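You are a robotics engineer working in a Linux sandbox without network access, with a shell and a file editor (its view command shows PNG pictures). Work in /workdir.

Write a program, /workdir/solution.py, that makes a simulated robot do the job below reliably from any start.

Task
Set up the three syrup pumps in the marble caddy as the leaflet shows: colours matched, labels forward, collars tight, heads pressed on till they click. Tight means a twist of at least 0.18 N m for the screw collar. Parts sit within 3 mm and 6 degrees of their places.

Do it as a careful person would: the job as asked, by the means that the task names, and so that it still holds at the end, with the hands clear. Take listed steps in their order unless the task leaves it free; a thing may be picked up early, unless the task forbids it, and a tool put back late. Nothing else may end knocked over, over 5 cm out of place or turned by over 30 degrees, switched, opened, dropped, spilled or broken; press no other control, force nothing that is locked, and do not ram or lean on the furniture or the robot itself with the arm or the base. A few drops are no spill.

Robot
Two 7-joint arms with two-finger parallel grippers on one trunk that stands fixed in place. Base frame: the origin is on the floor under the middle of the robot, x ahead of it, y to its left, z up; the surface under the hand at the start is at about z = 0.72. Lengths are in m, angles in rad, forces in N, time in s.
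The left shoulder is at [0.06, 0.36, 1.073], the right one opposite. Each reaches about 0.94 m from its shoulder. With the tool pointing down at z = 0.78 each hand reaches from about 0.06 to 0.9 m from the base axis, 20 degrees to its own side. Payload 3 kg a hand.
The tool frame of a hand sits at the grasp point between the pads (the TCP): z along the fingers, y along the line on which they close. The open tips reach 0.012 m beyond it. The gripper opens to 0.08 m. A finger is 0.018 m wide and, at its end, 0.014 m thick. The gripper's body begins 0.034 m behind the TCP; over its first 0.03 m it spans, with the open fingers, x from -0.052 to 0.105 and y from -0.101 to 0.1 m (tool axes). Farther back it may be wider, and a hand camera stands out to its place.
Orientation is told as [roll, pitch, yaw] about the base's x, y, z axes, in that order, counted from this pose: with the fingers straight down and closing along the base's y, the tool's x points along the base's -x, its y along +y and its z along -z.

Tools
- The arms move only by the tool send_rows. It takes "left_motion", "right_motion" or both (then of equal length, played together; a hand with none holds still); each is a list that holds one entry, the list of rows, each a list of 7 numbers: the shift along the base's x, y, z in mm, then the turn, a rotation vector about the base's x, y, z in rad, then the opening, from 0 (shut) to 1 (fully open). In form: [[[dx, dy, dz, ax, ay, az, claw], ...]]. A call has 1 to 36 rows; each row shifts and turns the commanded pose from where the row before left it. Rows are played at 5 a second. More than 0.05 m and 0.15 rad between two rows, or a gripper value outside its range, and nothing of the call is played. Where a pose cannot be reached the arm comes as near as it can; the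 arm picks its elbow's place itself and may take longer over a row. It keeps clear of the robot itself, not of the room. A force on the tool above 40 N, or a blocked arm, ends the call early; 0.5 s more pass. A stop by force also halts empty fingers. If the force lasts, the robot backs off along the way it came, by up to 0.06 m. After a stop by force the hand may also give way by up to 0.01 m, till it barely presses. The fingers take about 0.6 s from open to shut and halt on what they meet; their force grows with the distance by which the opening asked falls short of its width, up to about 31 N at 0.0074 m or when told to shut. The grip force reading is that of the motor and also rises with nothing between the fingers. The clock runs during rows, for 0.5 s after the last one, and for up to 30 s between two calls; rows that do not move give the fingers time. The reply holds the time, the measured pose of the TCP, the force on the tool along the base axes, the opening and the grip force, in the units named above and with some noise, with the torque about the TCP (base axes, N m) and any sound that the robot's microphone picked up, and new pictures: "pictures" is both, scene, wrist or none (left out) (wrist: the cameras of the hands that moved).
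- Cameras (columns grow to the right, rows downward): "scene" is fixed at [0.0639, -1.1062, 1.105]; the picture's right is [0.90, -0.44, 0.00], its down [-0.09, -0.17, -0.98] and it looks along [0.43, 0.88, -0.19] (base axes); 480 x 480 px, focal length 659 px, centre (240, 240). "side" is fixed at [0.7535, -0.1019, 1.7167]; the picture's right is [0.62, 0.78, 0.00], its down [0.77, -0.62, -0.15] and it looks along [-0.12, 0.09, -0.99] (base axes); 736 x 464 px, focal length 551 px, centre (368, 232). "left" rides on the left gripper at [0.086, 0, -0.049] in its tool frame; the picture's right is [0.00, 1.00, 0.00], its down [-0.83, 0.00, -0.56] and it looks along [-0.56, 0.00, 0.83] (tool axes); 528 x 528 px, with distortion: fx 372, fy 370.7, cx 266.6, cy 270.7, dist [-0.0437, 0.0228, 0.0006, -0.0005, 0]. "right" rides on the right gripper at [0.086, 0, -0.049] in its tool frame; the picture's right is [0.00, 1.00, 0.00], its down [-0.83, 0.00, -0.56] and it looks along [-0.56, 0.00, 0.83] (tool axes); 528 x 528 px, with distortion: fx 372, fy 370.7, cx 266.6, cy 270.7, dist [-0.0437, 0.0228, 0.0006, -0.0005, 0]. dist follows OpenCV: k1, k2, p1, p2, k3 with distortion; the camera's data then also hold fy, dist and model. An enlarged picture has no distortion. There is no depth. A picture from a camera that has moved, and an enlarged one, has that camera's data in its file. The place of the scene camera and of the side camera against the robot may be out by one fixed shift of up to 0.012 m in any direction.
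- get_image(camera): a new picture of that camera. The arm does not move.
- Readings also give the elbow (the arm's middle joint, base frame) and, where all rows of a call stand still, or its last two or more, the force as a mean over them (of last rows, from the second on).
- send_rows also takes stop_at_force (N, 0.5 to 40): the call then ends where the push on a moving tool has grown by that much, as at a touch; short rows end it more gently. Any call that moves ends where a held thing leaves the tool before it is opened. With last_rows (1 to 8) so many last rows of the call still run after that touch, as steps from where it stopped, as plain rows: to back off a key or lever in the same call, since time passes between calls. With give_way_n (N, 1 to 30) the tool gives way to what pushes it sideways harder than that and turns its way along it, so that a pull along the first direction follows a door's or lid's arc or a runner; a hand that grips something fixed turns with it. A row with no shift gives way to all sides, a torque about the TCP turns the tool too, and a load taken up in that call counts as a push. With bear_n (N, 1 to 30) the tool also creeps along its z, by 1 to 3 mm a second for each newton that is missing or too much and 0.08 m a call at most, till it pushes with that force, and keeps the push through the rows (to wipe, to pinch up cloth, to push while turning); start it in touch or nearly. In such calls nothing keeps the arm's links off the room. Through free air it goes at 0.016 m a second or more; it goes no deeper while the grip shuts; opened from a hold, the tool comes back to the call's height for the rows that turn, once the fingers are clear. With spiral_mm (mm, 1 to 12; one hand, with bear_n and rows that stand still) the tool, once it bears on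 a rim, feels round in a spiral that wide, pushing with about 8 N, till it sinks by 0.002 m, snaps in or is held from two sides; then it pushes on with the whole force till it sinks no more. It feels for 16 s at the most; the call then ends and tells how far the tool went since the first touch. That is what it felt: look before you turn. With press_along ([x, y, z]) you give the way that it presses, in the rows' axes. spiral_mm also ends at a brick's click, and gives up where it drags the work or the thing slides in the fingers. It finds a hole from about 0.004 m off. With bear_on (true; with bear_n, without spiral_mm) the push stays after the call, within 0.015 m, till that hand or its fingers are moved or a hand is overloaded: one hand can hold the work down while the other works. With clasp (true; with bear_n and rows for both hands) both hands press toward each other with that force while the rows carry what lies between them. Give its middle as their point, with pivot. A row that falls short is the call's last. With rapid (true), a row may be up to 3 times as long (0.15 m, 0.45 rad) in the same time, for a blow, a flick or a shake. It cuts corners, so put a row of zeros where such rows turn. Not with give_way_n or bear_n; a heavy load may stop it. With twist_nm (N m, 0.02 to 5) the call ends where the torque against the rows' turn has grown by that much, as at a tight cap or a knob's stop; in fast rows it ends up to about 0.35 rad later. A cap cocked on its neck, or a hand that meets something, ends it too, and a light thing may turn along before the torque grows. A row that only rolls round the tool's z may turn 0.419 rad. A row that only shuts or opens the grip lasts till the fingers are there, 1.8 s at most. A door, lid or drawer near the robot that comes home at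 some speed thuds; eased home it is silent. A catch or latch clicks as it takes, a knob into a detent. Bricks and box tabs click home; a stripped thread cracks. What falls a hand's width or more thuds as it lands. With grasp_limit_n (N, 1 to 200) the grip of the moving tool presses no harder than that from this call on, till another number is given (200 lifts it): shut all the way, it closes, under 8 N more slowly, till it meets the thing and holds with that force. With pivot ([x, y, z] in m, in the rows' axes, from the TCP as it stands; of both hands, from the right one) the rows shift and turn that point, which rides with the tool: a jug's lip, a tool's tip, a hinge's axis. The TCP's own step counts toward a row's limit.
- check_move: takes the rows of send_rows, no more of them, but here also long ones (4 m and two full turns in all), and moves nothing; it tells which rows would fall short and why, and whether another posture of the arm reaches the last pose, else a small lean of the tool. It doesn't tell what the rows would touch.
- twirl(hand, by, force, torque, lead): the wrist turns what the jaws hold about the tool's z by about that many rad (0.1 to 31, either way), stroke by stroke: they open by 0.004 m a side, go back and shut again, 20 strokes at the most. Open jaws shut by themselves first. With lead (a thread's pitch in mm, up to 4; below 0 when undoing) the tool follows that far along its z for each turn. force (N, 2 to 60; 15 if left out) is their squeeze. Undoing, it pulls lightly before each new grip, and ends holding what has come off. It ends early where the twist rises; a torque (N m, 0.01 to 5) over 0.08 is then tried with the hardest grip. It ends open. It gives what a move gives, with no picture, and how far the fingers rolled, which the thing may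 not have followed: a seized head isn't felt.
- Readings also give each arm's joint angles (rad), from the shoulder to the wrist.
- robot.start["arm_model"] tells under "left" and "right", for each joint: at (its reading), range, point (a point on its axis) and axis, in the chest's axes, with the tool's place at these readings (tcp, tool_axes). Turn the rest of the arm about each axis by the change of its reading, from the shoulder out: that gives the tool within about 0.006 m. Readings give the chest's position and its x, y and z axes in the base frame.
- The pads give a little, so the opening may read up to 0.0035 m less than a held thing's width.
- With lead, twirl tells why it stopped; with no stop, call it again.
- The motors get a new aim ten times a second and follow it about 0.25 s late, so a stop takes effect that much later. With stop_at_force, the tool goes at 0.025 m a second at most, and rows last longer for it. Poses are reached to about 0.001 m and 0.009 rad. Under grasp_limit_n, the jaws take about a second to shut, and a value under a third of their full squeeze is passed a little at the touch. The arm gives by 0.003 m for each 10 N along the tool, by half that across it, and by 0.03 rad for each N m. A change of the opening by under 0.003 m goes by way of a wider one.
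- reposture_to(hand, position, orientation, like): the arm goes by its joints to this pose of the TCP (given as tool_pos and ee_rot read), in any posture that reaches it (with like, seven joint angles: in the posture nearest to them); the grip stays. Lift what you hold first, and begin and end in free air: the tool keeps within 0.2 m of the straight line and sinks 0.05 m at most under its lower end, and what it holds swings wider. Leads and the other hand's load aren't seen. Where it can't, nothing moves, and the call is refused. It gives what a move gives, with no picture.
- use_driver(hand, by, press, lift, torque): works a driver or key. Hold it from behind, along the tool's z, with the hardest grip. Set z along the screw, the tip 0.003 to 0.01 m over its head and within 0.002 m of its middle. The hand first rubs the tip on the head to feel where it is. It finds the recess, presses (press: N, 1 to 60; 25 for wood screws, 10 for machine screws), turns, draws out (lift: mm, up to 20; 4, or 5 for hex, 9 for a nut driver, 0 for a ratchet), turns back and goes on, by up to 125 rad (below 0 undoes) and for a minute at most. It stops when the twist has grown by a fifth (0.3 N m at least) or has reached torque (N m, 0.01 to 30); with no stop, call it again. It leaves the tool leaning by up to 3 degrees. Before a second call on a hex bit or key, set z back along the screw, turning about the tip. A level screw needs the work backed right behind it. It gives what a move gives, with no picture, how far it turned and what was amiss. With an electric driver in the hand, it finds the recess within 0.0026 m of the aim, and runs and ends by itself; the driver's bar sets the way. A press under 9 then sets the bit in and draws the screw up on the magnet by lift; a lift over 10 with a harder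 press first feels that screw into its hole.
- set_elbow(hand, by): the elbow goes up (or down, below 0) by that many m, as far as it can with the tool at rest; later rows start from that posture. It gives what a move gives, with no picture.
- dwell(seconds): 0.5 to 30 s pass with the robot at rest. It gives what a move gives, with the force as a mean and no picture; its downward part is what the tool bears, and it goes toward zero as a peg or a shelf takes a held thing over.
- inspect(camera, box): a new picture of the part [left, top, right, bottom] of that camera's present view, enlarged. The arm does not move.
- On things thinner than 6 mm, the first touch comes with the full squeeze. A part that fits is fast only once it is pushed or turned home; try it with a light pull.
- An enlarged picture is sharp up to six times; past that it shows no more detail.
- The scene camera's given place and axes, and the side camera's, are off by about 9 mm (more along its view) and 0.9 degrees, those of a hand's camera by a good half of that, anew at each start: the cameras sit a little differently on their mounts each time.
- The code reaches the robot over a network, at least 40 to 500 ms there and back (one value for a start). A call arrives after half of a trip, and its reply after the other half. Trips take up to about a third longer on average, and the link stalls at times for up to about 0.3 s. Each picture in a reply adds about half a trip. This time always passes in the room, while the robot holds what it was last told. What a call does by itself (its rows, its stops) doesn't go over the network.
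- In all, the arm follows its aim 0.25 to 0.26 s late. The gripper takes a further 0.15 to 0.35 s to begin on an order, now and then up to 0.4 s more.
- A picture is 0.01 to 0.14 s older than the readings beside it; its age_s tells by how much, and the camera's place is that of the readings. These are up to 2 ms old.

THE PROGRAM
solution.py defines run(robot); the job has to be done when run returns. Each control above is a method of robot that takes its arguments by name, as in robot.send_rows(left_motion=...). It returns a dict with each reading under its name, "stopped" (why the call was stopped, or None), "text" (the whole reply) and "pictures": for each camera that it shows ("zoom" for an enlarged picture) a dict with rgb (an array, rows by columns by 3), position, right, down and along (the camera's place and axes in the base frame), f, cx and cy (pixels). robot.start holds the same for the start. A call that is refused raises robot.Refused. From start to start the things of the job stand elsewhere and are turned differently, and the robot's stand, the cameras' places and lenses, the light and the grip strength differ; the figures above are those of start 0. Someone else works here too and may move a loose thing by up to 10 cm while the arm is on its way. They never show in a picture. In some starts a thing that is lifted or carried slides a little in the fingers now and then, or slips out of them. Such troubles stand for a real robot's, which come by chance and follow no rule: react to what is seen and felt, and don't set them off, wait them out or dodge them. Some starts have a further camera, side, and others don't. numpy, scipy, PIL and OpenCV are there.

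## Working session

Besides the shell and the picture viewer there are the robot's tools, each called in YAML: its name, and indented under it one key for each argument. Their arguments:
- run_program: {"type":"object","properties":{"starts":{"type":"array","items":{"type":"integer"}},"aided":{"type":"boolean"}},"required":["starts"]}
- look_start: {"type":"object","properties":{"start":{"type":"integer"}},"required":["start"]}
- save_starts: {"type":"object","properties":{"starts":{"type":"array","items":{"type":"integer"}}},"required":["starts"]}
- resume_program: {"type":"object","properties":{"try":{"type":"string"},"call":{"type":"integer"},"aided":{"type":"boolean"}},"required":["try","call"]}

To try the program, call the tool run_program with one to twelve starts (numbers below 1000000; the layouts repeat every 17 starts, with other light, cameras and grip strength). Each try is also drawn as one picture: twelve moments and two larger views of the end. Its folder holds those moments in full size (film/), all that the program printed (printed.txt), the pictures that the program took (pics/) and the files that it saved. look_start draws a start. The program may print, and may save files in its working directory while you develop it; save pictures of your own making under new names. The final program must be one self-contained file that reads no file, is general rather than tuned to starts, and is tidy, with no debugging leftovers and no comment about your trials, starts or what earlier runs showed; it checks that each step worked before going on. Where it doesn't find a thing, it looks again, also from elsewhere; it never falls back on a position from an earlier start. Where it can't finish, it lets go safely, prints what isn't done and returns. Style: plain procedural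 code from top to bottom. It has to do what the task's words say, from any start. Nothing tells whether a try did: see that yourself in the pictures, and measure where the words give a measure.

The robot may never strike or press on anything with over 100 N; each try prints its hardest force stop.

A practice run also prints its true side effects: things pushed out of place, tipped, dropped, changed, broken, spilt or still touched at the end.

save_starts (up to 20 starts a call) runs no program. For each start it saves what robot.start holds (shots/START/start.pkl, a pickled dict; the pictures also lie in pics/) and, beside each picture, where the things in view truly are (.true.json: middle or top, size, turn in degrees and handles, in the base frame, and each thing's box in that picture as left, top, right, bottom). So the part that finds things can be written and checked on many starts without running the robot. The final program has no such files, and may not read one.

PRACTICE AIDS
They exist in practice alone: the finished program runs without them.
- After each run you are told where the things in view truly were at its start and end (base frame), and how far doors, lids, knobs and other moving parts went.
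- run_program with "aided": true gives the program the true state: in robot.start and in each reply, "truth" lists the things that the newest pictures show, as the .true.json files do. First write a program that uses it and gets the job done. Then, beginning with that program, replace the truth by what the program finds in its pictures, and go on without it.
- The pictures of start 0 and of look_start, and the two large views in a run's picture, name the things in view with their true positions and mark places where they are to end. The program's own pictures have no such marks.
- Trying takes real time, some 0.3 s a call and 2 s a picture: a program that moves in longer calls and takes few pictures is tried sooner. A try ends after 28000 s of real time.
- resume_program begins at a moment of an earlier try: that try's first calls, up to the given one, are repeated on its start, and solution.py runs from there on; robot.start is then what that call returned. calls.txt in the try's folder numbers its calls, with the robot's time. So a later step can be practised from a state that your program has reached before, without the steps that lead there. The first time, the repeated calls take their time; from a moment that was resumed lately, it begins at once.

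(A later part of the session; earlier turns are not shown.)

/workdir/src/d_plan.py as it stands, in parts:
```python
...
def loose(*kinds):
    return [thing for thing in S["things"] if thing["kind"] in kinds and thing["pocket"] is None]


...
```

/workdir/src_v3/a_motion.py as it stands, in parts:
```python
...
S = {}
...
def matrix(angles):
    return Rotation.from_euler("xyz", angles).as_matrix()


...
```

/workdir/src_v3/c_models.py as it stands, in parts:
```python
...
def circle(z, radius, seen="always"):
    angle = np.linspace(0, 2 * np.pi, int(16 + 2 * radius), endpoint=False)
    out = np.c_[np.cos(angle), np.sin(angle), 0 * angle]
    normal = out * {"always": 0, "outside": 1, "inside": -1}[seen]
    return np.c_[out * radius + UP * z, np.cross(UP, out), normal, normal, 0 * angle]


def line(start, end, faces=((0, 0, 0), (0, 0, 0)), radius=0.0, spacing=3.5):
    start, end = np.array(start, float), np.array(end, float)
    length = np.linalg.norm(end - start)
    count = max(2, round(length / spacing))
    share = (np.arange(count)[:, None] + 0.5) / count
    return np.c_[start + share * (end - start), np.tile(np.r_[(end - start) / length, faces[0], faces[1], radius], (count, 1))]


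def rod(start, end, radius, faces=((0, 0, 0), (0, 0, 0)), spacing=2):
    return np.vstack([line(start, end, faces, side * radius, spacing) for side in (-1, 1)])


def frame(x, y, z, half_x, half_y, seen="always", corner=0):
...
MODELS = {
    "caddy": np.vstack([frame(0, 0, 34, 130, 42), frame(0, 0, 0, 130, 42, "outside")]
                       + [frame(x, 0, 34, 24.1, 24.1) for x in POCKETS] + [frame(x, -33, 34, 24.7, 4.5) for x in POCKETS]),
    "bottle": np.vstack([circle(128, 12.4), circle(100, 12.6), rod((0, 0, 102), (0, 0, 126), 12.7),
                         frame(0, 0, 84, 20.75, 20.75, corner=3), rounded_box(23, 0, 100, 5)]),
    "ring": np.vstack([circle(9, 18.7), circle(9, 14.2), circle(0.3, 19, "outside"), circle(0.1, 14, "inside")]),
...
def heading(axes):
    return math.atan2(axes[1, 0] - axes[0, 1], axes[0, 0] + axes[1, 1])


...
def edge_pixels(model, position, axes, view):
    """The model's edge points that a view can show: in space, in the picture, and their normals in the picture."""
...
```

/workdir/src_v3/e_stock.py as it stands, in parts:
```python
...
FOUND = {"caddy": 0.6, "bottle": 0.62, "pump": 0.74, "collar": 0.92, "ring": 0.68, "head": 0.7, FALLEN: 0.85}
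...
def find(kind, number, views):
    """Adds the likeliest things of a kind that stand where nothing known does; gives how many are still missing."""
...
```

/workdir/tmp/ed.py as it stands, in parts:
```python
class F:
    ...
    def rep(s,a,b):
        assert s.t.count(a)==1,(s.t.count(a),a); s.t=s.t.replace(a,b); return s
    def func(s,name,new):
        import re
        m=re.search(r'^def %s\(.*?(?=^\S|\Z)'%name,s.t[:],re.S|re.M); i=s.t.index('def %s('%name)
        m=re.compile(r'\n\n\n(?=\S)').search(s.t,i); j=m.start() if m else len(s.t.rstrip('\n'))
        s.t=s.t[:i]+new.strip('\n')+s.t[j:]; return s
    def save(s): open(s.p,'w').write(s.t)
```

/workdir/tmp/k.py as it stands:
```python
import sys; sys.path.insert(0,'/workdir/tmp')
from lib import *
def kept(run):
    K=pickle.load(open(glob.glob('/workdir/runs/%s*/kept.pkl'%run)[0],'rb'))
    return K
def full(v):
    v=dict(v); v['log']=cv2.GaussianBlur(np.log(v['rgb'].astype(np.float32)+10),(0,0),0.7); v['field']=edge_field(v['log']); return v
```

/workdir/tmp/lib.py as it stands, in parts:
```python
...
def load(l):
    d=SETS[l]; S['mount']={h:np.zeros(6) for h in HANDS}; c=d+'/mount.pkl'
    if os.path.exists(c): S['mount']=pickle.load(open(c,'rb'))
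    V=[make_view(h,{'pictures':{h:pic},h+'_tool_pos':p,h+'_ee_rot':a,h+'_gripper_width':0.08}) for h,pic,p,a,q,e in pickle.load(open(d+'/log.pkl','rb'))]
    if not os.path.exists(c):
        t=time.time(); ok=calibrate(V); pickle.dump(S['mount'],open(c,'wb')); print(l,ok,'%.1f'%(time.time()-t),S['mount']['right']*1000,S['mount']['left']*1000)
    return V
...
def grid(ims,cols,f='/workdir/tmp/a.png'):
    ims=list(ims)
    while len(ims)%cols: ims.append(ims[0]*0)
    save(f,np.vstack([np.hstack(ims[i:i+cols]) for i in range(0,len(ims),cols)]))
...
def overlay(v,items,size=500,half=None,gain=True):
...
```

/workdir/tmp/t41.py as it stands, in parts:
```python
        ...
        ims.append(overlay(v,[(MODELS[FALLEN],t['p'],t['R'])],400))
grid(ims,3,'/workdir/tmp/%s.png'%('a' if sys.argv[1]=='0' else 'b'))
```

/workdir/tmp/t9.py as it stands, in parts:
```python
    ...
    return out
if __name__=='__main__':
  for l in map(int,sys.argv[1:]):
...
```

run_program:
  starts: [14,15,8,0,12]
  aided: true

```text
start 14: the program ran to its end; ended at 432 s after 148 calls; force stops 0; side effects: none; picture: runs/033_start14/film.png
truly, at the start (base frame, m): marble syrup caddy middle [0.655, -0.055, 0.737], turned -90.0 degrees; square chocolate bottle middle [0.558, 0.049, 0.784], turned 16.0 degrees; brown neck ring middle [0.386, -0.329, 0.724], turned -154.0 degrees; syrup pump middle [0.604, 0.173, 0.801], turned -89.0 degrees; square caramel bottle middle [0.757, -0.052, 0.784], turned 28.0 degrees; orange neck ring middle [0.418, 0.055, 0.724], turned -79.0 degrees; syrup pump middle [0.669, 0.174, 0.801], turned -89.0 degrees; square vanilla bottle middle [0.766, 0.044, 0.784], turned -67.0 degrees; yellow neck ring middle [0.468, 0.133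, 0.724], turned 132.0 degrees; syrup pump middle [0.734, 0.175, 0.801], turned -89.0 degrees; screw collar middle [0.551, -0.252, 0.729], turned -73.0 degrees; pump head middle [0.597, -0.328, 0.732], turned 165.0 degrees; screw collar middle [0.774, -0.149, 0.729], turned 91.0 degrees; pump head middle [0.487, -0.175, 0.732], turned -167.0 degrees; screw collar middle [0.576, -0.056, 0.729], turned 47.0 degrees; pump head middle [0.692, -0.336, 0.732], turned -52.0 degrees
truly, at the end (base frame, m): marble syrup caddy middle [0.655, -0.055, 0.737], turned -90.0 degrees; square chocolate bottle middle [0.488, 0.014, 0.75], turned -80.0 degrees; brown neck ring middle [0.386, -0.329, 0.724], turned -154.0 degrees; syrup pump middle [0.604, 0.173, 0.801], turned -89.0 degrees; square caramel bottle middle [0.757, -0.052, 0.784], turned 28.0 degrees; orange neck ring middle [0.418, 0.055, 0.724], turned -79.0 degrees; syrup pump middle [0.669, 0.174, 0.801], turned -89.0 degrees; square vanilla bottle middle [0.765, 0.043, 0.784], turned -68.0 degrees; yellow neck ring middle [0.468, 0.133, 0.724], turned 132.0 degrees; syrup pump middle [0.734, 0.175, 0.801], turned -89.0 degrees; screw collar middle [0.551, -0.252, 0.729], turned -73.0 degrees; pump head middle [0.597, -0.328, 0.732], turned 165.0 degrees; screw collar middle [0.774, -0.149, 0.729], turned 91.0 degrees; pump head middle [0.487, -0.175, 0.732], turned -167.0 degrees; screw collar middle [0.576, -0.056, 0.729], turned 47.0 degrees; pump head middle [0.692, -0.336, 0.732], turned -52.0 degrees
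not done: the bottle in pocket 1
not done: the bottle in pocket 2
not done: the bottle in pocket 3
not done: the ring in pocket 1
not done: the ring in pocket 2
not done: the ring in pocket 3
not done: the pump in pocket 1
not done: the pump in pocket 2
not done: the pump in pocket 3
not done: the collar in pocket 1
not done: the collar in pocket 2
not done: the collar in pocket 3
not done: the head in pocket 1
not done: the head in pocket 2
not done: the head in pocket 3

start 15: the program ran to its end; ended at 503 s after 177 calls; force stops 0; side effects: none; picture: runs/033_start15/film.png
truly, at the start (base frame, m): marble syrup caddy middle [0.619, -0.014, 0.737], turned -92.0 degrees; square chocolate bottle middle [0.73, 0.031, 0.784], turned 96.0 degrees; brown neck ring middle [0.471, 0.184, 0.724], turned 91.0 degrees; syrup pump middle [0.552, 0.252, 0.801], turned -92.0 degrees; square caramel bottle middle [0.737, -0.036, 0.784], turned 171.0 degrees; orange neck ring middle [0.745, -0.125, 0.724], turned 137.0 degrees; syrup pump middle [0.617, 0.25, 0.801], turned -92.0 degrees; square vanilla bottle middle [0.43, 0.0, 0.784], turned -90.0 degrees; yellow neck ring middle [0.524, 0.044, 0.724], turned 24.0 degrees; syrup pump middle [0.682, 0.247, 0.801], turned -92.0 degrees; screw collar middle [0.672, -0.183, 0.729], turned 17.0 degrees; pump head middle [0.362, -0.054, 0.732], turned -90.0 degrees; screw collar middle [0.765, -0.211, 0.729], turned -157.0 degrees; pump head middle [0.505, -0.172, 0.732], turned 13.0 degrees; screw collar middle [0.605, -0.215, 0.729], turned -90.0 degrees; pump head middle [0.852, -0.299, 0.732], turned 60.0 degrees
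truly, at the end (base frame, m): marble syrup caddy middle [0.619, -0.014, 0.737], turned -92.0 degrees; square chocolate bottle middle [0.784, 0.105, 0.743], turned 98.0 degrees; brown neck ring middle [0.471, 0.184, 0.724], turned 91.0 degrees; syrup pump middle [0.552, 0.252, 0.801], turned -92.0 degrees; square caramel bottle middle [0.776, -0.029, 0.75], turned 96.0 degrees; orange neck ring middle [0.745, -0.125, 0.724], turned 137.0 degrees; syrup pump middle [0.617, 0.25, 0.801], turned -92.0 degrees; square vanilla bottle middle [0.537, -0.06, 0.784], turned -40.0 degrees; yellow neck ring middle [0.524, 0.044, 0.724], turned 24.0 degrees; syrup pump middle [0.682, 0.247, 0.801], turned -92.0 degrees; screw collar middle [0.672, -0.183, 0.729], turned 17.0 degrees; pump head middle [0.362, -0.054, 0.732], turned -90.0 degrees; screw collar middle [0.765, -0.211, 0.729], turned -157.0 degrees; pump head middle [0.505, -0.172, 0.732], turned 13.0 degrees; screw collar middle [0.605, -0.215, 0.729], turned -90.0 degrees; pump head middle [0.852, -0.299, 0.732], turned 60.0 degrees
not done: the bottle in pocket 1
not done: the bottle in pocket 2
not done: the bottle in pocket 3
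not done: the ring in pocket 1
not done: the ring in pocket 2
not done: the ring in pocket 3
not done: the pump in pocket 1
not done: the pump in pocket 2
not done: the pump in pocket 3
not done: the collar in pocket 1
not done: the collar in pocket 2
not done: the collar in pocket 3
not done: the head in pocket 1
not done: the head in pocket 2
not done: the head in pocket 3

start 8: the program ran to its end; ended at 435 s after 165 calls; force stops 0; side effects: none; picture: runs/033_start8/film.png
truly, at the start (base frame, m): marble syrup caddy middle [0.629, -0.034, 0.737], turned -94.0 degrees; square chocolate bottle middle [0.764, 0.027, 0.784], turned -132.0 degrees; brown neck ring middle [0.52, -0.012, 0.724], turned -66.0 degrees; syrup pump middle [0.497, 0.197, 0.801], turned -91.0 degrees; square caramel bottle middle [0.395, -0.016, 0.784], turned -69.0 degrees; orange neck ring middle [0.63, -0.259, 0.724], turned -22.0 degrees; syrup pump middle [0.562, 0.197, 0.801], turned -91.0 degrees; square vanilla bottle middle [0.408, 0.122, 0.784], turned 117.0 degrees; yellow neck ring middle [0.75, -0.146, 0.724], turned -160.0 degrees; syrup pump middle [0.627, 0.196, 0.801], turned -91.0 degrees; screw collar middle [0.522, -0.197, 0.729], turned 86.0 degrees; pump head middle [0.448, -0.304, 0.732], turned 60.0 degrees; screw collar middle [0.599, -0.344, 0.729], turned 105.0 degrees; pump head middle [0.751, -0.284, 0.732], turned 165.0 degrees; screw collar middle [0.715, -0.353, 0.729], turned 12.0 degrees; pump head middle [0.434, -0.106, 0.732], turned -11.0 degrees
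truly, at the end (base frame, m): marble syrup caddy middle [0.629, -0.034, 0.737], turned -94.0 degrees; square chocolate bottle middle [0.783, -0.051, 0.75], turned -93.0 degrees; brown neck ring middle [0.52, -0.012, 0.724], turned -66.0 degrees; syrup pump middle [0.497, 0.197, 0.801], turned -91.0 degrees; square caramel bottle middle [0.46, -0.098, 0.743], turned -87.0 degrees; orange neck ring middle [0.63, -0.259, 0.724], turned -22.0 degrees; syrup pump middle [0.562, 0.197, 0.801], turned -91.0 degrees; square vanilla bottle middle [0.521, 0.053, 0.784], turned 164.0 degrees; yellow neck ring middle [0.75, -0.146, 0.724], turned -160.0 degrees; syrup pump middle [0.627, 0.196, 0.801], turned -91.0 degrees; screw collar middle [0.522, -0.197, 0.729], turned 86.0 degrees; pump head middle [0.448, -0.304, 0.732], turned 60.0 degrees; screw collar middle [0.599, -0.344, 0.729], turned 105.0 degrees; pump head middle [0.751, -0.284, 0.732], turned 165.0 degrees; screw collar middle [0.715, -0.353, 0.729], turned 12.0 degrees; pump head middle [0.422, 0.091, 0.732], turned -17.0 degrees
not done: the bottle in pocket 1
not done: the bottle in pocket 2
not done: the bottle in pocket 3
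not done: the ring in pocket 1
not done: the ring in pocket 2
not done: the ring in pocket 3
not done: the pump in pocket 1
not done: the pump in pocket 2
not done: the pump in pocket 3
not done: the collar in pocket 1
not done: the collar in pocket 2
not done: the collar in pocket 3
not done: the head in pocket 1
not done: the head in pocket 2
not done: the head in pocket 3

start 0: the program ran to its end; ended at 478 s after 163 calls; force stops 0; side effects: none; picture: runs/033_start0/film.png
truly, at the start (base frame, m): marble syrup caddy middle [0.655, -0.055, 0.737], turned -90.0 degrees; square chocolate bottle middle [0.67, 0.138, 0.784], turned 92.0 degrees; brown neck ring middle [0.467, -0.108, 0.724], turned -105.0 degrees; syrup pump middle [0.58, 0.203, 0.801], turned -90.0 degrees; square caramel bottle middle [0.754, 0.022, 0.784], turned 0.0 degrees; orange neck ring middle [0.54, -0.068, 0.724], turned -141.0 degrees; syrup pump middle [0.645, 0.203, 0.801], turned -90.0 degrees; square vanilla bottle middle [0.503, 0.114, 0.784], turned 60.0 degrees; yellow neck ring middle [0.775, -0.147, 0.724], turned 0.0 degrees; syrup pump middle [0.71, 0.203, 0.801], turned -90.0 degrees; screw collar middle [0.697, -0.318, 0.729], turned -134.0 degrees; pump head middle [0.591, -0.331, 0.732], turned 15.0 degrees; screw collar middle [0.561, -0.241, 0.729], turned -19.0 degrees; pump head middle [0.459, -0.273, 0.732], turned 94.0 degrees; screw collar middle [0.522, 0.002, 0.729], turned -136.0 degrees; pump head middle [0.673, -0.231, 0.732], turned 18.0 degrees
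truly, at the end (base frame, m): marble syrup caddy middle [0.655, -0.055, 0.737], turned -90.0 degrees; square chocolate bottle middle [0.669, 0.138, 0.784], turned 92.0 degrees; brown neck ring middle [0.467, -0.108, 0.724], turned -105.0 degrees; syrup pump middle [0.58, 0.203, 0.801], turned -90.0 degrees; square caramel bottle middle [0.729, -0.063, 0.784], turned -4.0 degrees; orange neck ring middle [0.54, -0.068, 0.724], turned -141.0 degrees; syrup pump middle [0.645, 0.203, 0.801], turned -90.0 degrees; square vanilla bottle middle [0.58, 0.041, 0.784], turned 103.0 degrees; yellow neck ring middle [0.775, -0.147, 0.724], turned 0.0 degrees; syrup pump middle [0.71, 0.203, 0.801], turned -90.0 degrees; screw collar middle [0.697, -0.318, 0.729], turned -134.0 degrees; pump head middle [0.591, -0.331, 0.732], turned 15.0 degrees; screw collar middle [0.561, -0.241, 0.729], turned -19.0 degrees; pump head middle [0.459, -0.273, 0.732], turned 94.0 degrees; screw collar middle [0.522, 0.002, 0.729], turned -136.0 degrees; pump head middle [0.673, -0.231, 0.732], turned 18.0 degrees
not done: the bottle in pocket 1
not done: the bottle in pocket 2
not done: the bottle in pocket 3
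not done: the ring in pocket 1
not done: the ring in pocket 2
not done: the ring in pocket 3
not done: the pump in pocket 1
not done: the pump in pocket 2
not done: the pump in pocket 3
not done: the collar in pocket 1
not done: the collar in pocket 2
not done: the collar in pocket 3
not done: the head in pocket 1
not done: the head in pocket 2
not done: the head in pocket 3

start 12: the program ran to its end; ended at 448 s after 144 calls; force stops 0; side effects: none; picture: runs/033_start12/film.png
truly, at the start (base frame, m): marble syrup caddy middle [0.658, 0.02, 0.737], turned -95.0 degrees; square chocolate bottle middle [0.766, 0.105, 0.784], turned -141.0 degrees; brown neck ring middle [0.476, -0.018, 0.724], turned 96.0 degrees; syrup pump middle [0.53, 0.24, 0.801], turned -95.0 degrees; square caramel bottle middle [0.796, 0.205, 0.784], turned -132.0 degrees; orange neck ring middle [0.448, 0.08, 0.724], turned -65.0 degrees; syrup pump middle [0.595, 0.234, 0.801], turned -95.0 degrees; square vanilla bottle middle [0.488, 0.15, 0.784], turned -176.0 degrees; yellow neck ring middle [0.556, 0.116, 0.724], turned 163.0 degrees; syrup pump middle [0.659, 0.229, 0.801], turned -95.0 degrees; screw collar middle [0.542, -0.076, 0.729], turned -158.0 degrees; pump head middle [0.445, -0.136, 0.732], turned 50.0 degrees; screw collar middle [0.562, -0.196, 0.729], turned -111.0 degrees; pump head middle [0.763, -0.217, 0.732], turned -68.0 degrees; screw collar middle [0.745, -0.034, 0.729], turned 92.0 degrees; pump head middle [0.645, -0.172, 0.732], turned 129.0 degrees
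truly, at the end (base frame, m): marble syrup caddy middle [0.658, 0.02, 0.737], turned -95.0 degrees; square chocolate bottle middle [0.766, 0.105, 0.784], turned -141.0 degrees; brown neck ring middle [0.476, -0.018, 0.724], turned 96.0 degrees; syrup pump middle [0.53, 0.24, 0.801], turned -95.0 degrees; square caramel bottle middle [0.795, 0.206, 0.784], turned -132.0 degrees; orange neck ring middle [0.448, 0.08, 0.724], turned -65.0 degrees; syrup pump middle [0.595, 0.234, 0.801], turned -95.0 degrees; square vanilla bottle middle [0.493, 0.131, 0.746], turned -96.0 degrees; yellow neck ring middle [0.568, 0.128, 0.725], turned 164.0 degrees; syrup pump middle [0.659, 0.229, 0.801], turned -95.0 degrees; screw collar middle [0.542, -0.076, 0.729], turned -158.0 degrees; pump head middle [0.445, -0.136, 0.732], turned 50.0 degrees; screw collar middle [0.562, -0.196, 0.729], turned -111.0 degrees; pump head middle [0.763, -0.217, 0.732], turned -68.0 degrees; screw collar middle [0.745, -0.034, 0.729], turned 92.0 degrees; pump head middle [0.645, -0.172, 0.732], turned 129.0 degrees
not done: the bottle in pocket 1
not done: the bottle in pocket 2
not done: the bottle in pocket 3
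not done: the ring in pocket 1
not done: the ring in pocket 2
not done: the ring in pocket 3
not done: the pump in pocket 1
not done: the pump in pocket 2
not done: the pump in pocket 3
not done: the collar in pocket 1
not done: the collar in pocket 2
not done: the collar in pocket 3
not done: the head in pocket 1
not done: the head in pocket 2
not done: the head in pocket 3
```

```bash
cd /workdir && grep -hE "DROP|WEIGHT|EMPTY|TROUBLE" runs/033_*/out.txt; cat > tmp/t50.py <<'EOF'
from k import *
def dropped(run):
    V,st=pickle.load(open('/workdir/runs/%s/views.pkl'%run,'rb')); S.update(st); return [full(v) for v in V]
CASES=[('032_start15',(0.496,-0.11,0.743)),('032_start15',(0.365,-0.113,0.743)),('033_start14',(0.488,0.014,0.75)),('033_start15',(0.784,0.105,0.743)),('033_start15',(0.776,-0.029,0.75)),
('033_start8',(0.783,-0.051,0.75)),('033_start8',(0.46,-0.098,0.743)),('033_start12',(0.493,0.131,0.746))]
if __name__=='__main__':
    ims=[]
    for run,p in CASES:
        V=dropped(run); p=np.array(p)
        m=np.vstack([circle(0,70)])
        order=sorted(V[::2],key=lambda v:-len(edge_pixels(m,p,np.eye(3),v)[0])+100*np.linalg.norm(v['p']-p))
        ims+=[overlay(v,[(m,p,np.eye(3))],330) for v in (order[0],order[3])]
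    grid(ims,4)
EOF
cd tmp && python t50.py; cat t9a.txt | tail -8
```

```text
 182   50 EMPTY [[-0.2, -0.4, 0.8], [0.1, 0.5, 0.2]]
 206   60 WEIGHT [-0.5, 0.7, -3.0]
 214   64 DROP the vanilla bottle [0.596 0.032 0.72 ] 0.075 0.008300636798992579 None None
 243   78 WEIGHT [1.5, 0.0, -2.8]
 250   82 DROP the caramel bottle [ 0.716 -0.074  0.72 ] 0.075 0.008254073607156322 None None
 284   99 WEIGHT [0.2, 0.4, -3.3]
 294  102 TROUBLE stopped in row 4 (left hand): the force on the tool changed by as much as was asked; the commanded pose now lies on the row's line, as far along as the tool got
 193   52 EMPTY [[0.0, 0.1, -0.4], [0.3, 0.4, 0.6]]
 215   62 WEIGHT [-0.1, 0.3, -3.7]
 223   66 DROP the vanilla bottle [0.635 0.088 0.72 ] 0.075 0.011270061398942672 None None
 251   79 WEIGHT [0.1, 0.3, -3.2]
 260   82 TROUBLE stopped in row 3 (left hand): the force on the tool changed by as much as was asked; the commanded pose now lies on the row's line, as far along as the tool got
 170   49 EMPTY [[-0.2, 0.6, -0.6], [-0.4, 0.1, 0.8]]
 207   64 WEIGHT [0.0, -0.2, -4.0]
 215   68 DROP the chocolate bottle [0.626 0.023 0.72 ] 0.075 0.019376672027072803 None None
 253   83 WEIGHT [0.2, 1.1, -3.7]
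 260   86 TROUBLE stopped in row 3 (left hand): the force on the tool changed by as much as was asked; the commanded pose now lies on the row's line, as far along as the tool got
 231   70 EMPTY [[0.2, 0.5, 0.4], [0.0, 0.5, -0.2]]
 264   84 WEIGHT [-0.3, 0.1, -3.6]
 273   88 DROP the chocolate bottle [0.677 0.081 0.719] 0.075 0.011255805108809108 None None
 309  103 WEIGHT [-0.6, 0.6, -3.7]
 315  107 DROP the caramel bottle [ 0.653 -0.033  0.719] 0.075 0.014103296443897632 None None
 351  122 WEIGHT [1.0, -0.9, -3.8]
 358  126 DROP the vanilla bottle [ 0.573 -0.081  0.719] 0.075 0.017743355023052385 None None
 183   56 EMPTY [[-0.4, -0.9, -0.2], [0.4, 0.5, -1.1]]
 212   72 WEIGHT [0.4, 0.2, -3.7]
 219   76 DROP the vanilla bottle [0.561 0.04  0.719] 0.075 0.01930151952212358 None None
 246   92 WEIGHT [-0.4, 0.5, -3.5]
 252   96 DROP the chocolate bottle [ 0.664 -0.06   0.719] 0.075 0.017202366572730086 None None
 290  112 WEIGHT [0.6, 0.3, -3.4]
 298  116 DROP the caramel bottle [ 0.577 -0.118  0.719] 0.075 0.008606726333099612 None None
9 56s  <b 1.0r-1 @0.41,-0.16> <b 1.3 @0.41,0.15> <b 4.3l+3 @0.55,0.09> <r 8.2r+6 @0.41,-0.32> |B -0.4 -0.0r-1 -0.4 |R -0.4 -0.4 0.9r-1 |P 0.5 0.5 0.5 |C -0.4 -0.4 2.2r-2 |H 1.3r-1 1.7r-1 <s 3.4r-2 @0.48,-0.19> -0.4
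10 49s  <h 0.9r-1 @0.46,-0.20> <b 2.8l-4 @0.41,-0.09> <c 6.5l+5 @0.41,0.17> |B -0.4 -0.4 -0.2r-1 |R -0.4 -0.4 -0.2 |P 1.7l-2 0.5 0.5 |C -0.4 0.0 -0.4 |H -0.3 0.2 1.4
11 58s  <b 0.9 @0.41,0.12> <r 4.6r-1 @0.50,-0.12> <b 1.7r-3 @0.41,-0.22> <h 2.6r+2 @0.54,0.07> |B -0.2 -0.4 1.3r-2 |R -0.4 -0.4 -0.4 |P 0.7l-1 0.5 2.5l-2 |C -0.4 0.1 0.5r-1 |H -0.3 0.4r-1 1.2
12 70s  <c 1.8r-1 @0.41,-0.06> |B -0.0r-1 0.3l-1 0.3l-1 |R -0.0r-1 -0.4 2.0r-2 |P 0.5 0.5 0.5 |C -0.4 -0.4 -0.1r-1 |H -0.3 -0.0r-1 0.3
13 145s  <r 2.1r-2 @0.39,-0.11> |B 0.2 0.0r-1 0.7l-1 |R 0.1 -0.4 1.6r-1 |P 0.5 0.8l-1 0.5 |C -0.1r-1 0.0 0.2 |H -0.3 <s 5.1r-3 @0.54,-0.06> -0.1r-1 <s 8.5r-4 @0.54,-0.06> 0.0
14 116s  <b 0.8r-1 @0.39,-0.12> <c 1.3 @0.42,-0.24> |B -0.3 -0.3 0.9l-2 |R -0.4 -0.4 -0.2 |P 1.3l-1 0.5 0.5 |C -0.4 -0.4 3.0r-3 |H -0.4 0.2 0.1
15 38s  |B -0.4 0.5 -0.1r-1 |R -0.4 0.2l-1 0.1 |P 0.5 0.5 0.5 |C -0.4 -0.4 -0.2r-1 |H -0.3 -0.3 2.7r+3
16 49s  <c 2.8r+3 @0.38,-0.09> |B -0.3 -0.3 -0.3 |R -0.4 0.1 0.4r+1 |P 0.5 0.5 1.5l-2 |C -0.4 -0.4 -0.1r-1 |H -0.3 1.1r+2 1.3r-2
```

View /workdir/tmp/a.png

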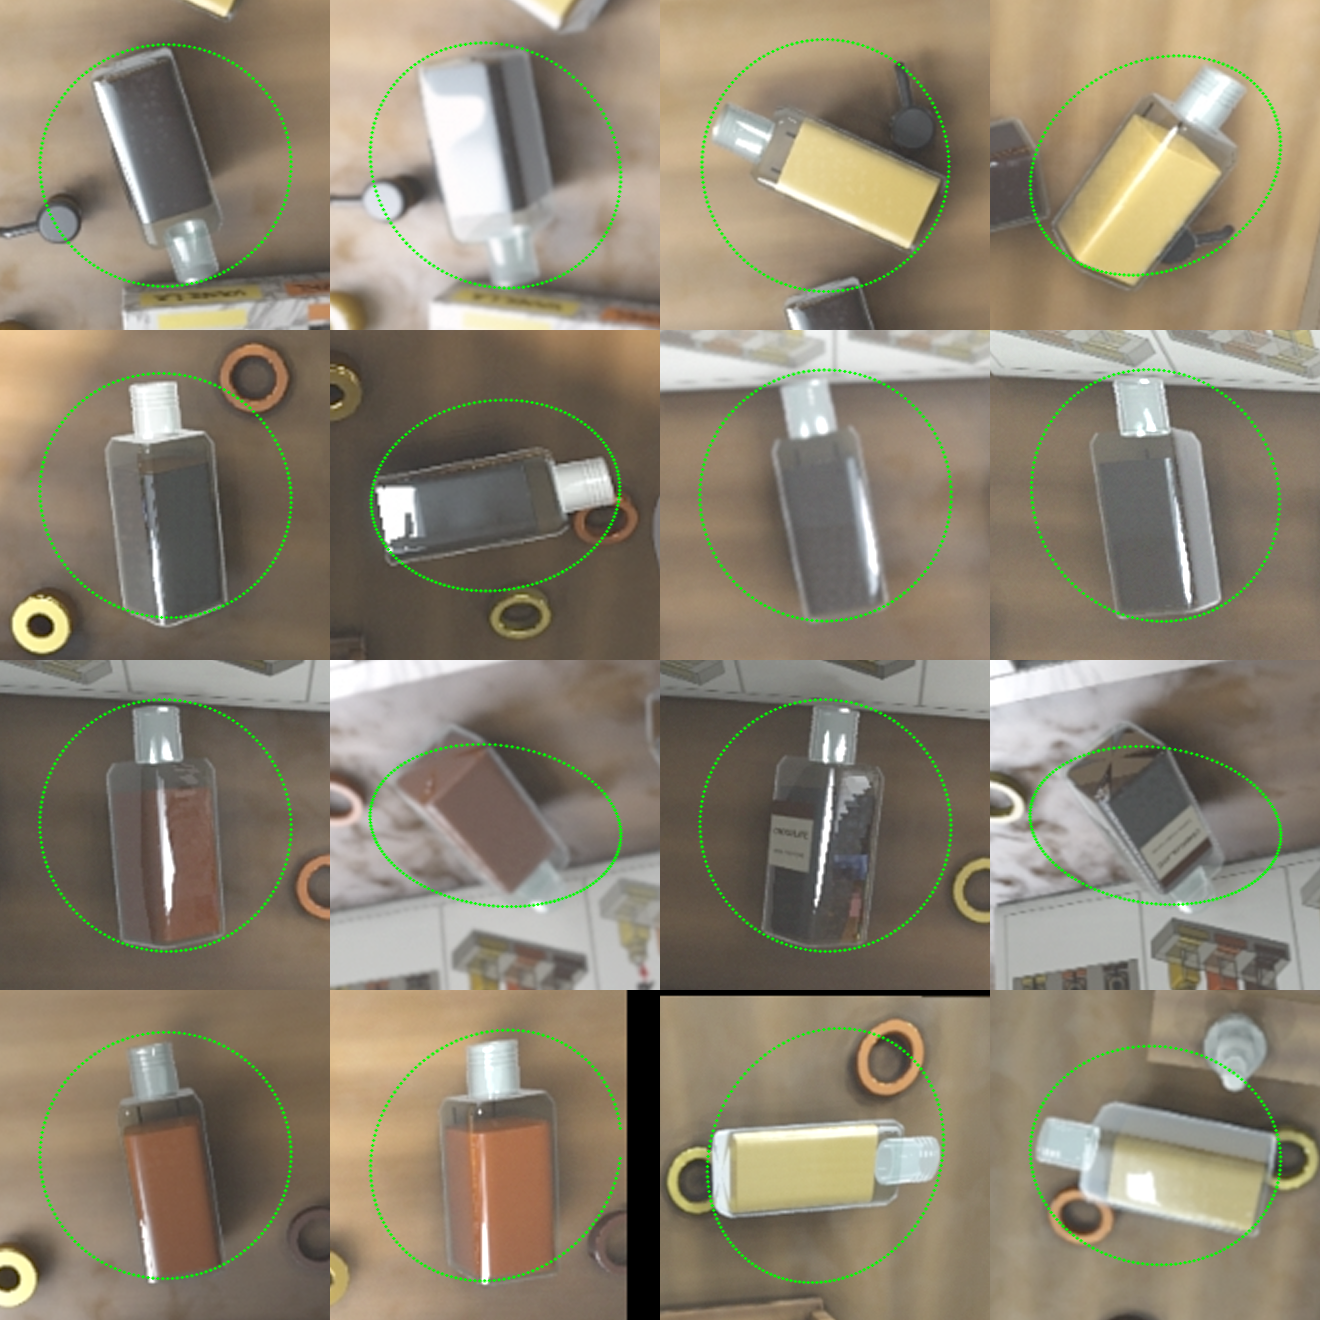

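```bash
cd /workdir && cp -r src src_v4 && cat tmp/ed.py && grep -n "FALLEN\|LYING" src/*.py | cut -c1-170
```

```text
class F:
    def __init__(s,n):
        import glob; s.p=glob.glob('/workdir/src/%s*.py'%n)[0]; s.t=open(s.p).read()
    def rep(s,a,b):
        assert s.t.count(a)==1,(s.t.count(a),a); s.t=s.t.replace(a,b); return s
    def func(s,name,new):
        import re
        m=re.search(r'^def %s\(.*?(?=^\S|\Z)'%name,s.t[:],re.S|re.M); i=s.t.index('def %s('%name)
        m=re.compile(r'\n\n\n(?=\S)').search(s.t,i); j=m.start() if m else len(s.t.rstrip('\n'))
        s.t=s.t[:i]+new.strip('\n')+s.t[j:]; return s
    def save(s): open(s.p,'w').write(s.t)
src/c_models.py:47:    turned = np.column_stack([model[:, i:i + 3] @ LYING.T for i in (0, 3, 6, 9)] + [model[:, 12]])
src/c_models.py:48:    turned[:, :3] += LYING_TIP
src/c_models.py:53:FALLEN = "fallen pump"
src/c_models.py:54:LYING, LYING_TIP = matrix([-1.485, 0, 0]), np.array([0, -130, 2.6])
src/c_models.py:65:    FALLEN: laid_down(np.vstack([rod((0, 0, 2), (0, 0, 66), 2.6, spacing=3), rod((0, 0, 82), (0, 0, 108), 7.5), circle(113, 12.25, "outside"),
src/c_models.py:82:    FALLEN: [(frame(0, -95, 12, 3, 35), 0), (frame(0, -22, 21, 7.5, 38), 0), (frame(0, -17, 25, 12.3, 2), 0)],
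src/c_models.py:190:    model, step = MODELS[kind], 0.002 if kind in ("caddy", FALLEN) else 0.001
src/c_models.py:199:    yaws = np.radians(np.arange(*{"caddy": (0, 360, 2), FALLEN: (0, 360, 2), "bottle": (0, 90, 6), "head": (0, 360, 8)}.get(kind, (1,))))
src/d_plan.py:8:         "collar": (0.035, 0.018, 0.0), "head": (0.026, 0.021, 0.0), "spout": (0.051, 0.021, 0.0), FALLEN: (0.014, 0.014, 0.0)}
src/d_plan.py:9:HEIGHT = {"caddy": 0.034, "bottle": 0.128, "ring": 0.009, "pump": 0.146, "collar": 0.019, "head": 0.024, FALLEN: 0.025}
src/d_plan.py:304:    picks = site_costs(FALLEN, pump["p"], others(pump), yaw)[..., :1] + np.where(PITCHES < 0.15, np.inf, 0)[:, None]
src/d_plan.py:306:        total = picks + site_costs("pump", over("pump", pocket, DONE["pump"]), others(pump), lean=-math.acos(LYING[2, 2]))
src/d_plan.py:308:        plans.append({"cost": total.min(), "hand": HANDS[h], "pitch": PITCHES[i], "grip": FALLEN, "pick_yaw": yaw,
src/d_plan.py:332:    part, plan = fallen_plan(loose(FALLEN)[0]) if kind == "pump" and loose(FALLEN) else standing_plan(kind)
src/e_stock.py:5:FOUND = {"caddy": 0.6, "bottle": 0.62, "pump": 0.74, "collar": 0.92, "ring": 0.68, "head": 0.7, FALLEN: 0.85}
src/e_stock.py:36:    turn = 0 if model is MOUTH else {"caddy": 6, "bottle": 20, "head": 35, FALLEN: 12}.get(thing["kind"], 0) * reach
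src/e_stock.py:202:            missing = find(FALLEN, missing, views[::2])
src/f_job.py:90:    if kind == FALLEN:
src/f_job.py:91:        thing.update(kind="pump", p=thing["p"] + thing["R"] @ LYING_TIP / 1000, R=thing["R"] @ LYING)
```

```bash
cd /workdir && cat > tmp/e2.py <<'EOF'
from ed import F
c=F('c_')
c.func('laid_down','''
def laid_down(model, kind):
    _, axes, foot = FALLEN[kind]
    turned = np.column_stack([model[:, i:i + 3] @ axes.T for i in (0, 3, 6, 9)] + [model[:, 12]])
    turned[:, :3] += foot
    return turned
''')
c.rep('''FALLEN = "fallen pump"
LYING, LYING_TIP = matrix([-1.485, 0, 0]), np.array([0, -130, 2.6])
''','''# How a dropped part may lie: what it is, its axes, and its foot from the point under the grasp point.
FALLEN = {"lying pump": ("pump", matrix([-1.485, 0, 0]), np.array([0, -130, 2.6])),
          "lying bottle": ("bottle", matrix([-np.pi / 2, 0, 0]), np.array([0, -88, 23])),
          "edgewise bottle": ("bottle", matrix([-np.pi / 2, np.pi / 4, 0]), np.array([0, -88, 30.4]))}
''')
i=c.t.index('    FALLEN: laid_down('); j=c.t.index('MOUTH = ')
c.t=c.t[:i]+'''}
SIDE_VIEWS = {
    "bottle": np.vstack([MODELS["bottle"]] + [line((x, y, 6), (x, y, 82)) for x in (-20, 20) for y in (-20, 20)]),
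    "pump": np.vstack([rod((0, 0, 2), (0, 0, 66), 2.6, spacing=3), rod((0, 0, 82), (0, 0, 108), 7.5), circle(113, 12.25, "outside"),
                       rod((0, 0, 117), (0, 0, 131), 7), rod((0, 0, 134), (0, 0, 145), 4), circle(132, 6.6, "outside"),
                       circle(146, 3.6, "outside")]),
}
MODELS.update({kind: laid_down(SIDE_VIEWS[FALLEN[kind][0]], kind) for kind in FALLEN})
'''+c.t[j:]
c.rep('''    FALLEN: [(frame(0, -95, 12, 3, 35), 0), (frame(0, -22, 21, 7.5, 38), 0), (frame(0, -17, 25, 12.3, 2), 0)],
''','''    "lying pump": [(frame(0, -95, 12, 3, 35), 0), (frame(0, -22, 21, 7.5, 38), 0), (frame(0, -17, 25, 12.3, 2), 0)],
    "lying bottle": [(frame(0, -38, 46, 23, 50), 0), (frame(0, 26, 36, 12.7, 14), 0)],
    "edgewise bottle": [(frame(0, -38, 61, 30.5, 50), 0), (frame(0, 26, 43, 12.7, 14), 0)],
''')
c.rep('''    model, step = MODELS[kind], 0.002 if kind in ("caddy", FALLEN) else 0.001
''','''    model, long = MODELS[kind], kind == "caddy" or kind in FALLEN
    step = 0.002 if long else 0.001
''')
c.rep('''    yaws = np.radians(np.arange(*{"caddy": (0, 360, 2), FALLEN: (0, 360, 2), "bottle": (0, 90, 6), "head": (0, 360, 8)}.get(kind, (1,))))
''','''    yaws = np.radians(np.arange(*{"bottle": (0, 90, 6), "head": (0, 360, 8)}.get(kind, (0, 360, 2) if long else (1,))))
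''')
c.save()
d=F('d_')
d.rep('''"spout": (0.051, 0.021, 0.0), FALLEN: (0.014, 0.014, 0.0)}''','''"spout": (0.051, 0.021, 0.0),
         "lying pump": (0.014, 0.014, 0.0), "lying bottle": (0.046, 0.027, 0.0), "edgewise bottle": (0.061, 0.034, 0.0)}''')
d.rep('''"head": 0.024, FALLEN: 0.025}''','''"head": 0.024,
          "lying pump": 0.025, "lying bottle": 0.046, "edgewise bottle": 0.061}''')
d.save()
e=F('e_')
e.rep('''"head": 0.7, FALLEN: 0.85}''','''"head": 0.7,
         "lying pump": 0.85, "lying bottle": 0.6, "edgewise bottle": 0.6}''')
e.rep('''{"caddy": 6, "bottle": 20, "head": 35, FALLEN: 12}.get(thing["kind"], 0) * reach''','''{"caddy": 6, "bottle": 20, "head": 35, **dict.fromkeys(FALLEN, 12)}.get(thing["kind"], 0) * reach''')
e.save()
EOF
cd tmp && python e2.py && cat > t51.py <<'EOF'
from t50 import *
ims=[]
for run in sys.argv[2:]:
    V=dropped(run); S['reply']={'t':0}; S['things']=[S['caddy']]; t0=time.time(); print(run)
    n=find('bottle',3,V[::2]); up=list(S['things'])
    for kind in ('lying bottle','edgewise bottle'):
        S['things']=list(up); t0=time.time(); FOUND[kind]=0.3
        find(kind,max(n,1),V[::2]); print('%.0f s'%(time.time()-t0))
        for t in loose(kind):
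            mid=t['p']-t['R'][:,1]*0.024; print('   ',mid*1000,'%.0f'%np.degrees(heading(t['R'])),min([np.linalg.norm(mid[:2]-q[:2])*1000 for r,q in CASES if r==run]+[999]))
            v=max(V,key=lambda v:len(edge_pixels(MODELS[kind],t['p'],t['R'],v)[0])-300*np.linalg.norm(v['p']-mid))
            ims.append(overlay(v,[(MODELS[kind],t['p'],t['R'])],330))
grid(ims,4,'/workdir/tmp/%s.png'%sys.argv[1])
EOF
export OMP_NUM_THREADS=1 OPENBLAS_NUM_THREADS=1; python t51.py a 032_start15 033_start14 033_start12 > o1.txt 2>&1 & python t51.py b 033_start15 033_start8 033_start0 > o2.txt 2>&1; wait; cat o1.txt o2.txt
```

```text
032_start15
  find bottle [1.06 0.32 0.31 0.3  0.3  0.3  0.28 0.25 0.2  0.18]
  find lying bottle [0.92 0.85 0.7  0.65 0.36 0.31 0.31 0.3  0.29 0.29]
39 s
    [ 496.49 -109.71  720.02] -79 0.5653085817642017
    [ 365.41 -113.59  720.02] 149 0.7190285704685722
  find edgewise bottle [0.4  0.34 0.3  0.28 0.28 0.28 0.25 0.25 0.25 0.25]
32 s
    [846.51 129.73 720.02] -178 424.65153649418545
    [285.79  41.66 720.02] -179 173.7643336177906
033_start14
  find bottle [1.21 1.19 0.35 0.34 0.31 0.29 0.26 0.23 0.19 0.17]
  find lying bottle [0.57 0.41 0.4  0.38 0.35 0.34 0.31 0.29 0.26]
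29 s
    [488.32  10.22 719.96] 96 3.7981662796077766
  find edgewise bottle [1.08 0.67 0.35 0.33 0.32 0.31 0.3  0.3  0.29 0.24]
20 s
    [488.43  14.03 719.96] 100 0.4351641586458582
033_start12
  find bottle [1.13 1.09 0.36 0.31 0.31 0.3  0.3  0.28 0.23 0.13]
  find lying bottle [0.9  0.59 0.32 0.31 0.31 0.31 0.3  0.29 0.29 0.22]
36 s
    [492.33 130.78 719.91] 84 0.7065627818877683
  find edgewise bottle [0.4  0.37 0.34 0.32 0.31 0.31 0.31 0.3  0.26 0.21]
28 s
    [845.94 -24.39 719.91] -1 385.63026805078925
033_start15
  find bottle [1.04 0.32 0.3  0.3  0.3  0.28 0.27 0.25 0.22]
  find lying bottle [0.93 0.73 0.56 0.43 0.33 0.3  0.3  0.29 0.29 0.29]
40 s
    [783.63 105.63 719.38] -83 0.735469859867523
    [739.99  99.69 719.38] 98 44.332005268536655
  find edgewise bottle [0.89 0.65 0.35 0.32 0.31 0.28 0.28 0.28 0.26 0.24]
27 s
    [776.09 -28.76 719.38] -84 0.252831701073201
    [733.14 -33.37 719.38] 96 43.080193360857386
033_start8
  find bottle [1.19 0.39 0.33 0.32 0.3  0.3  0.3  0.29 0.26]
  find lying bottle [0.88 0.62 0.34 0.33 0.32 0.31 0.3  0.29 0.29 0.22]
29 s
    [460.98 -97.5  718.88] 93 1.1060328404842115
    [504.27 -94.77 718.88] -87 44.390971658425244
  find edgewise bottle [0.85 0.4  0.33 0.3  0.3  0.29 0.29 0.27 0.26 0.25]
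22 s
    [783.42 -50.42 718.88] -93 0.7133784587259603
    [ 245.87 -111.15  718.88] 177 214.53217936858871
033_start0
  find bottle [1.21 1.15 1.14 0.34 0.33 0.33 0.33 0.31 0.31 0.26]
  find lying bottle [0.45 0.4  0.37 0.34 0.34 0.34 0.34 0.34 0.32 0.3 ]
34 s
    [ 460.85 -378.46  719.89] 53 999
  find edgewise bottle [0.39 0.36 0.34 0.33 0.33 0.3  0.29 0.27 0.26 0.26]
26 s
    [582.23 -70.8  719.89] -1 999
```

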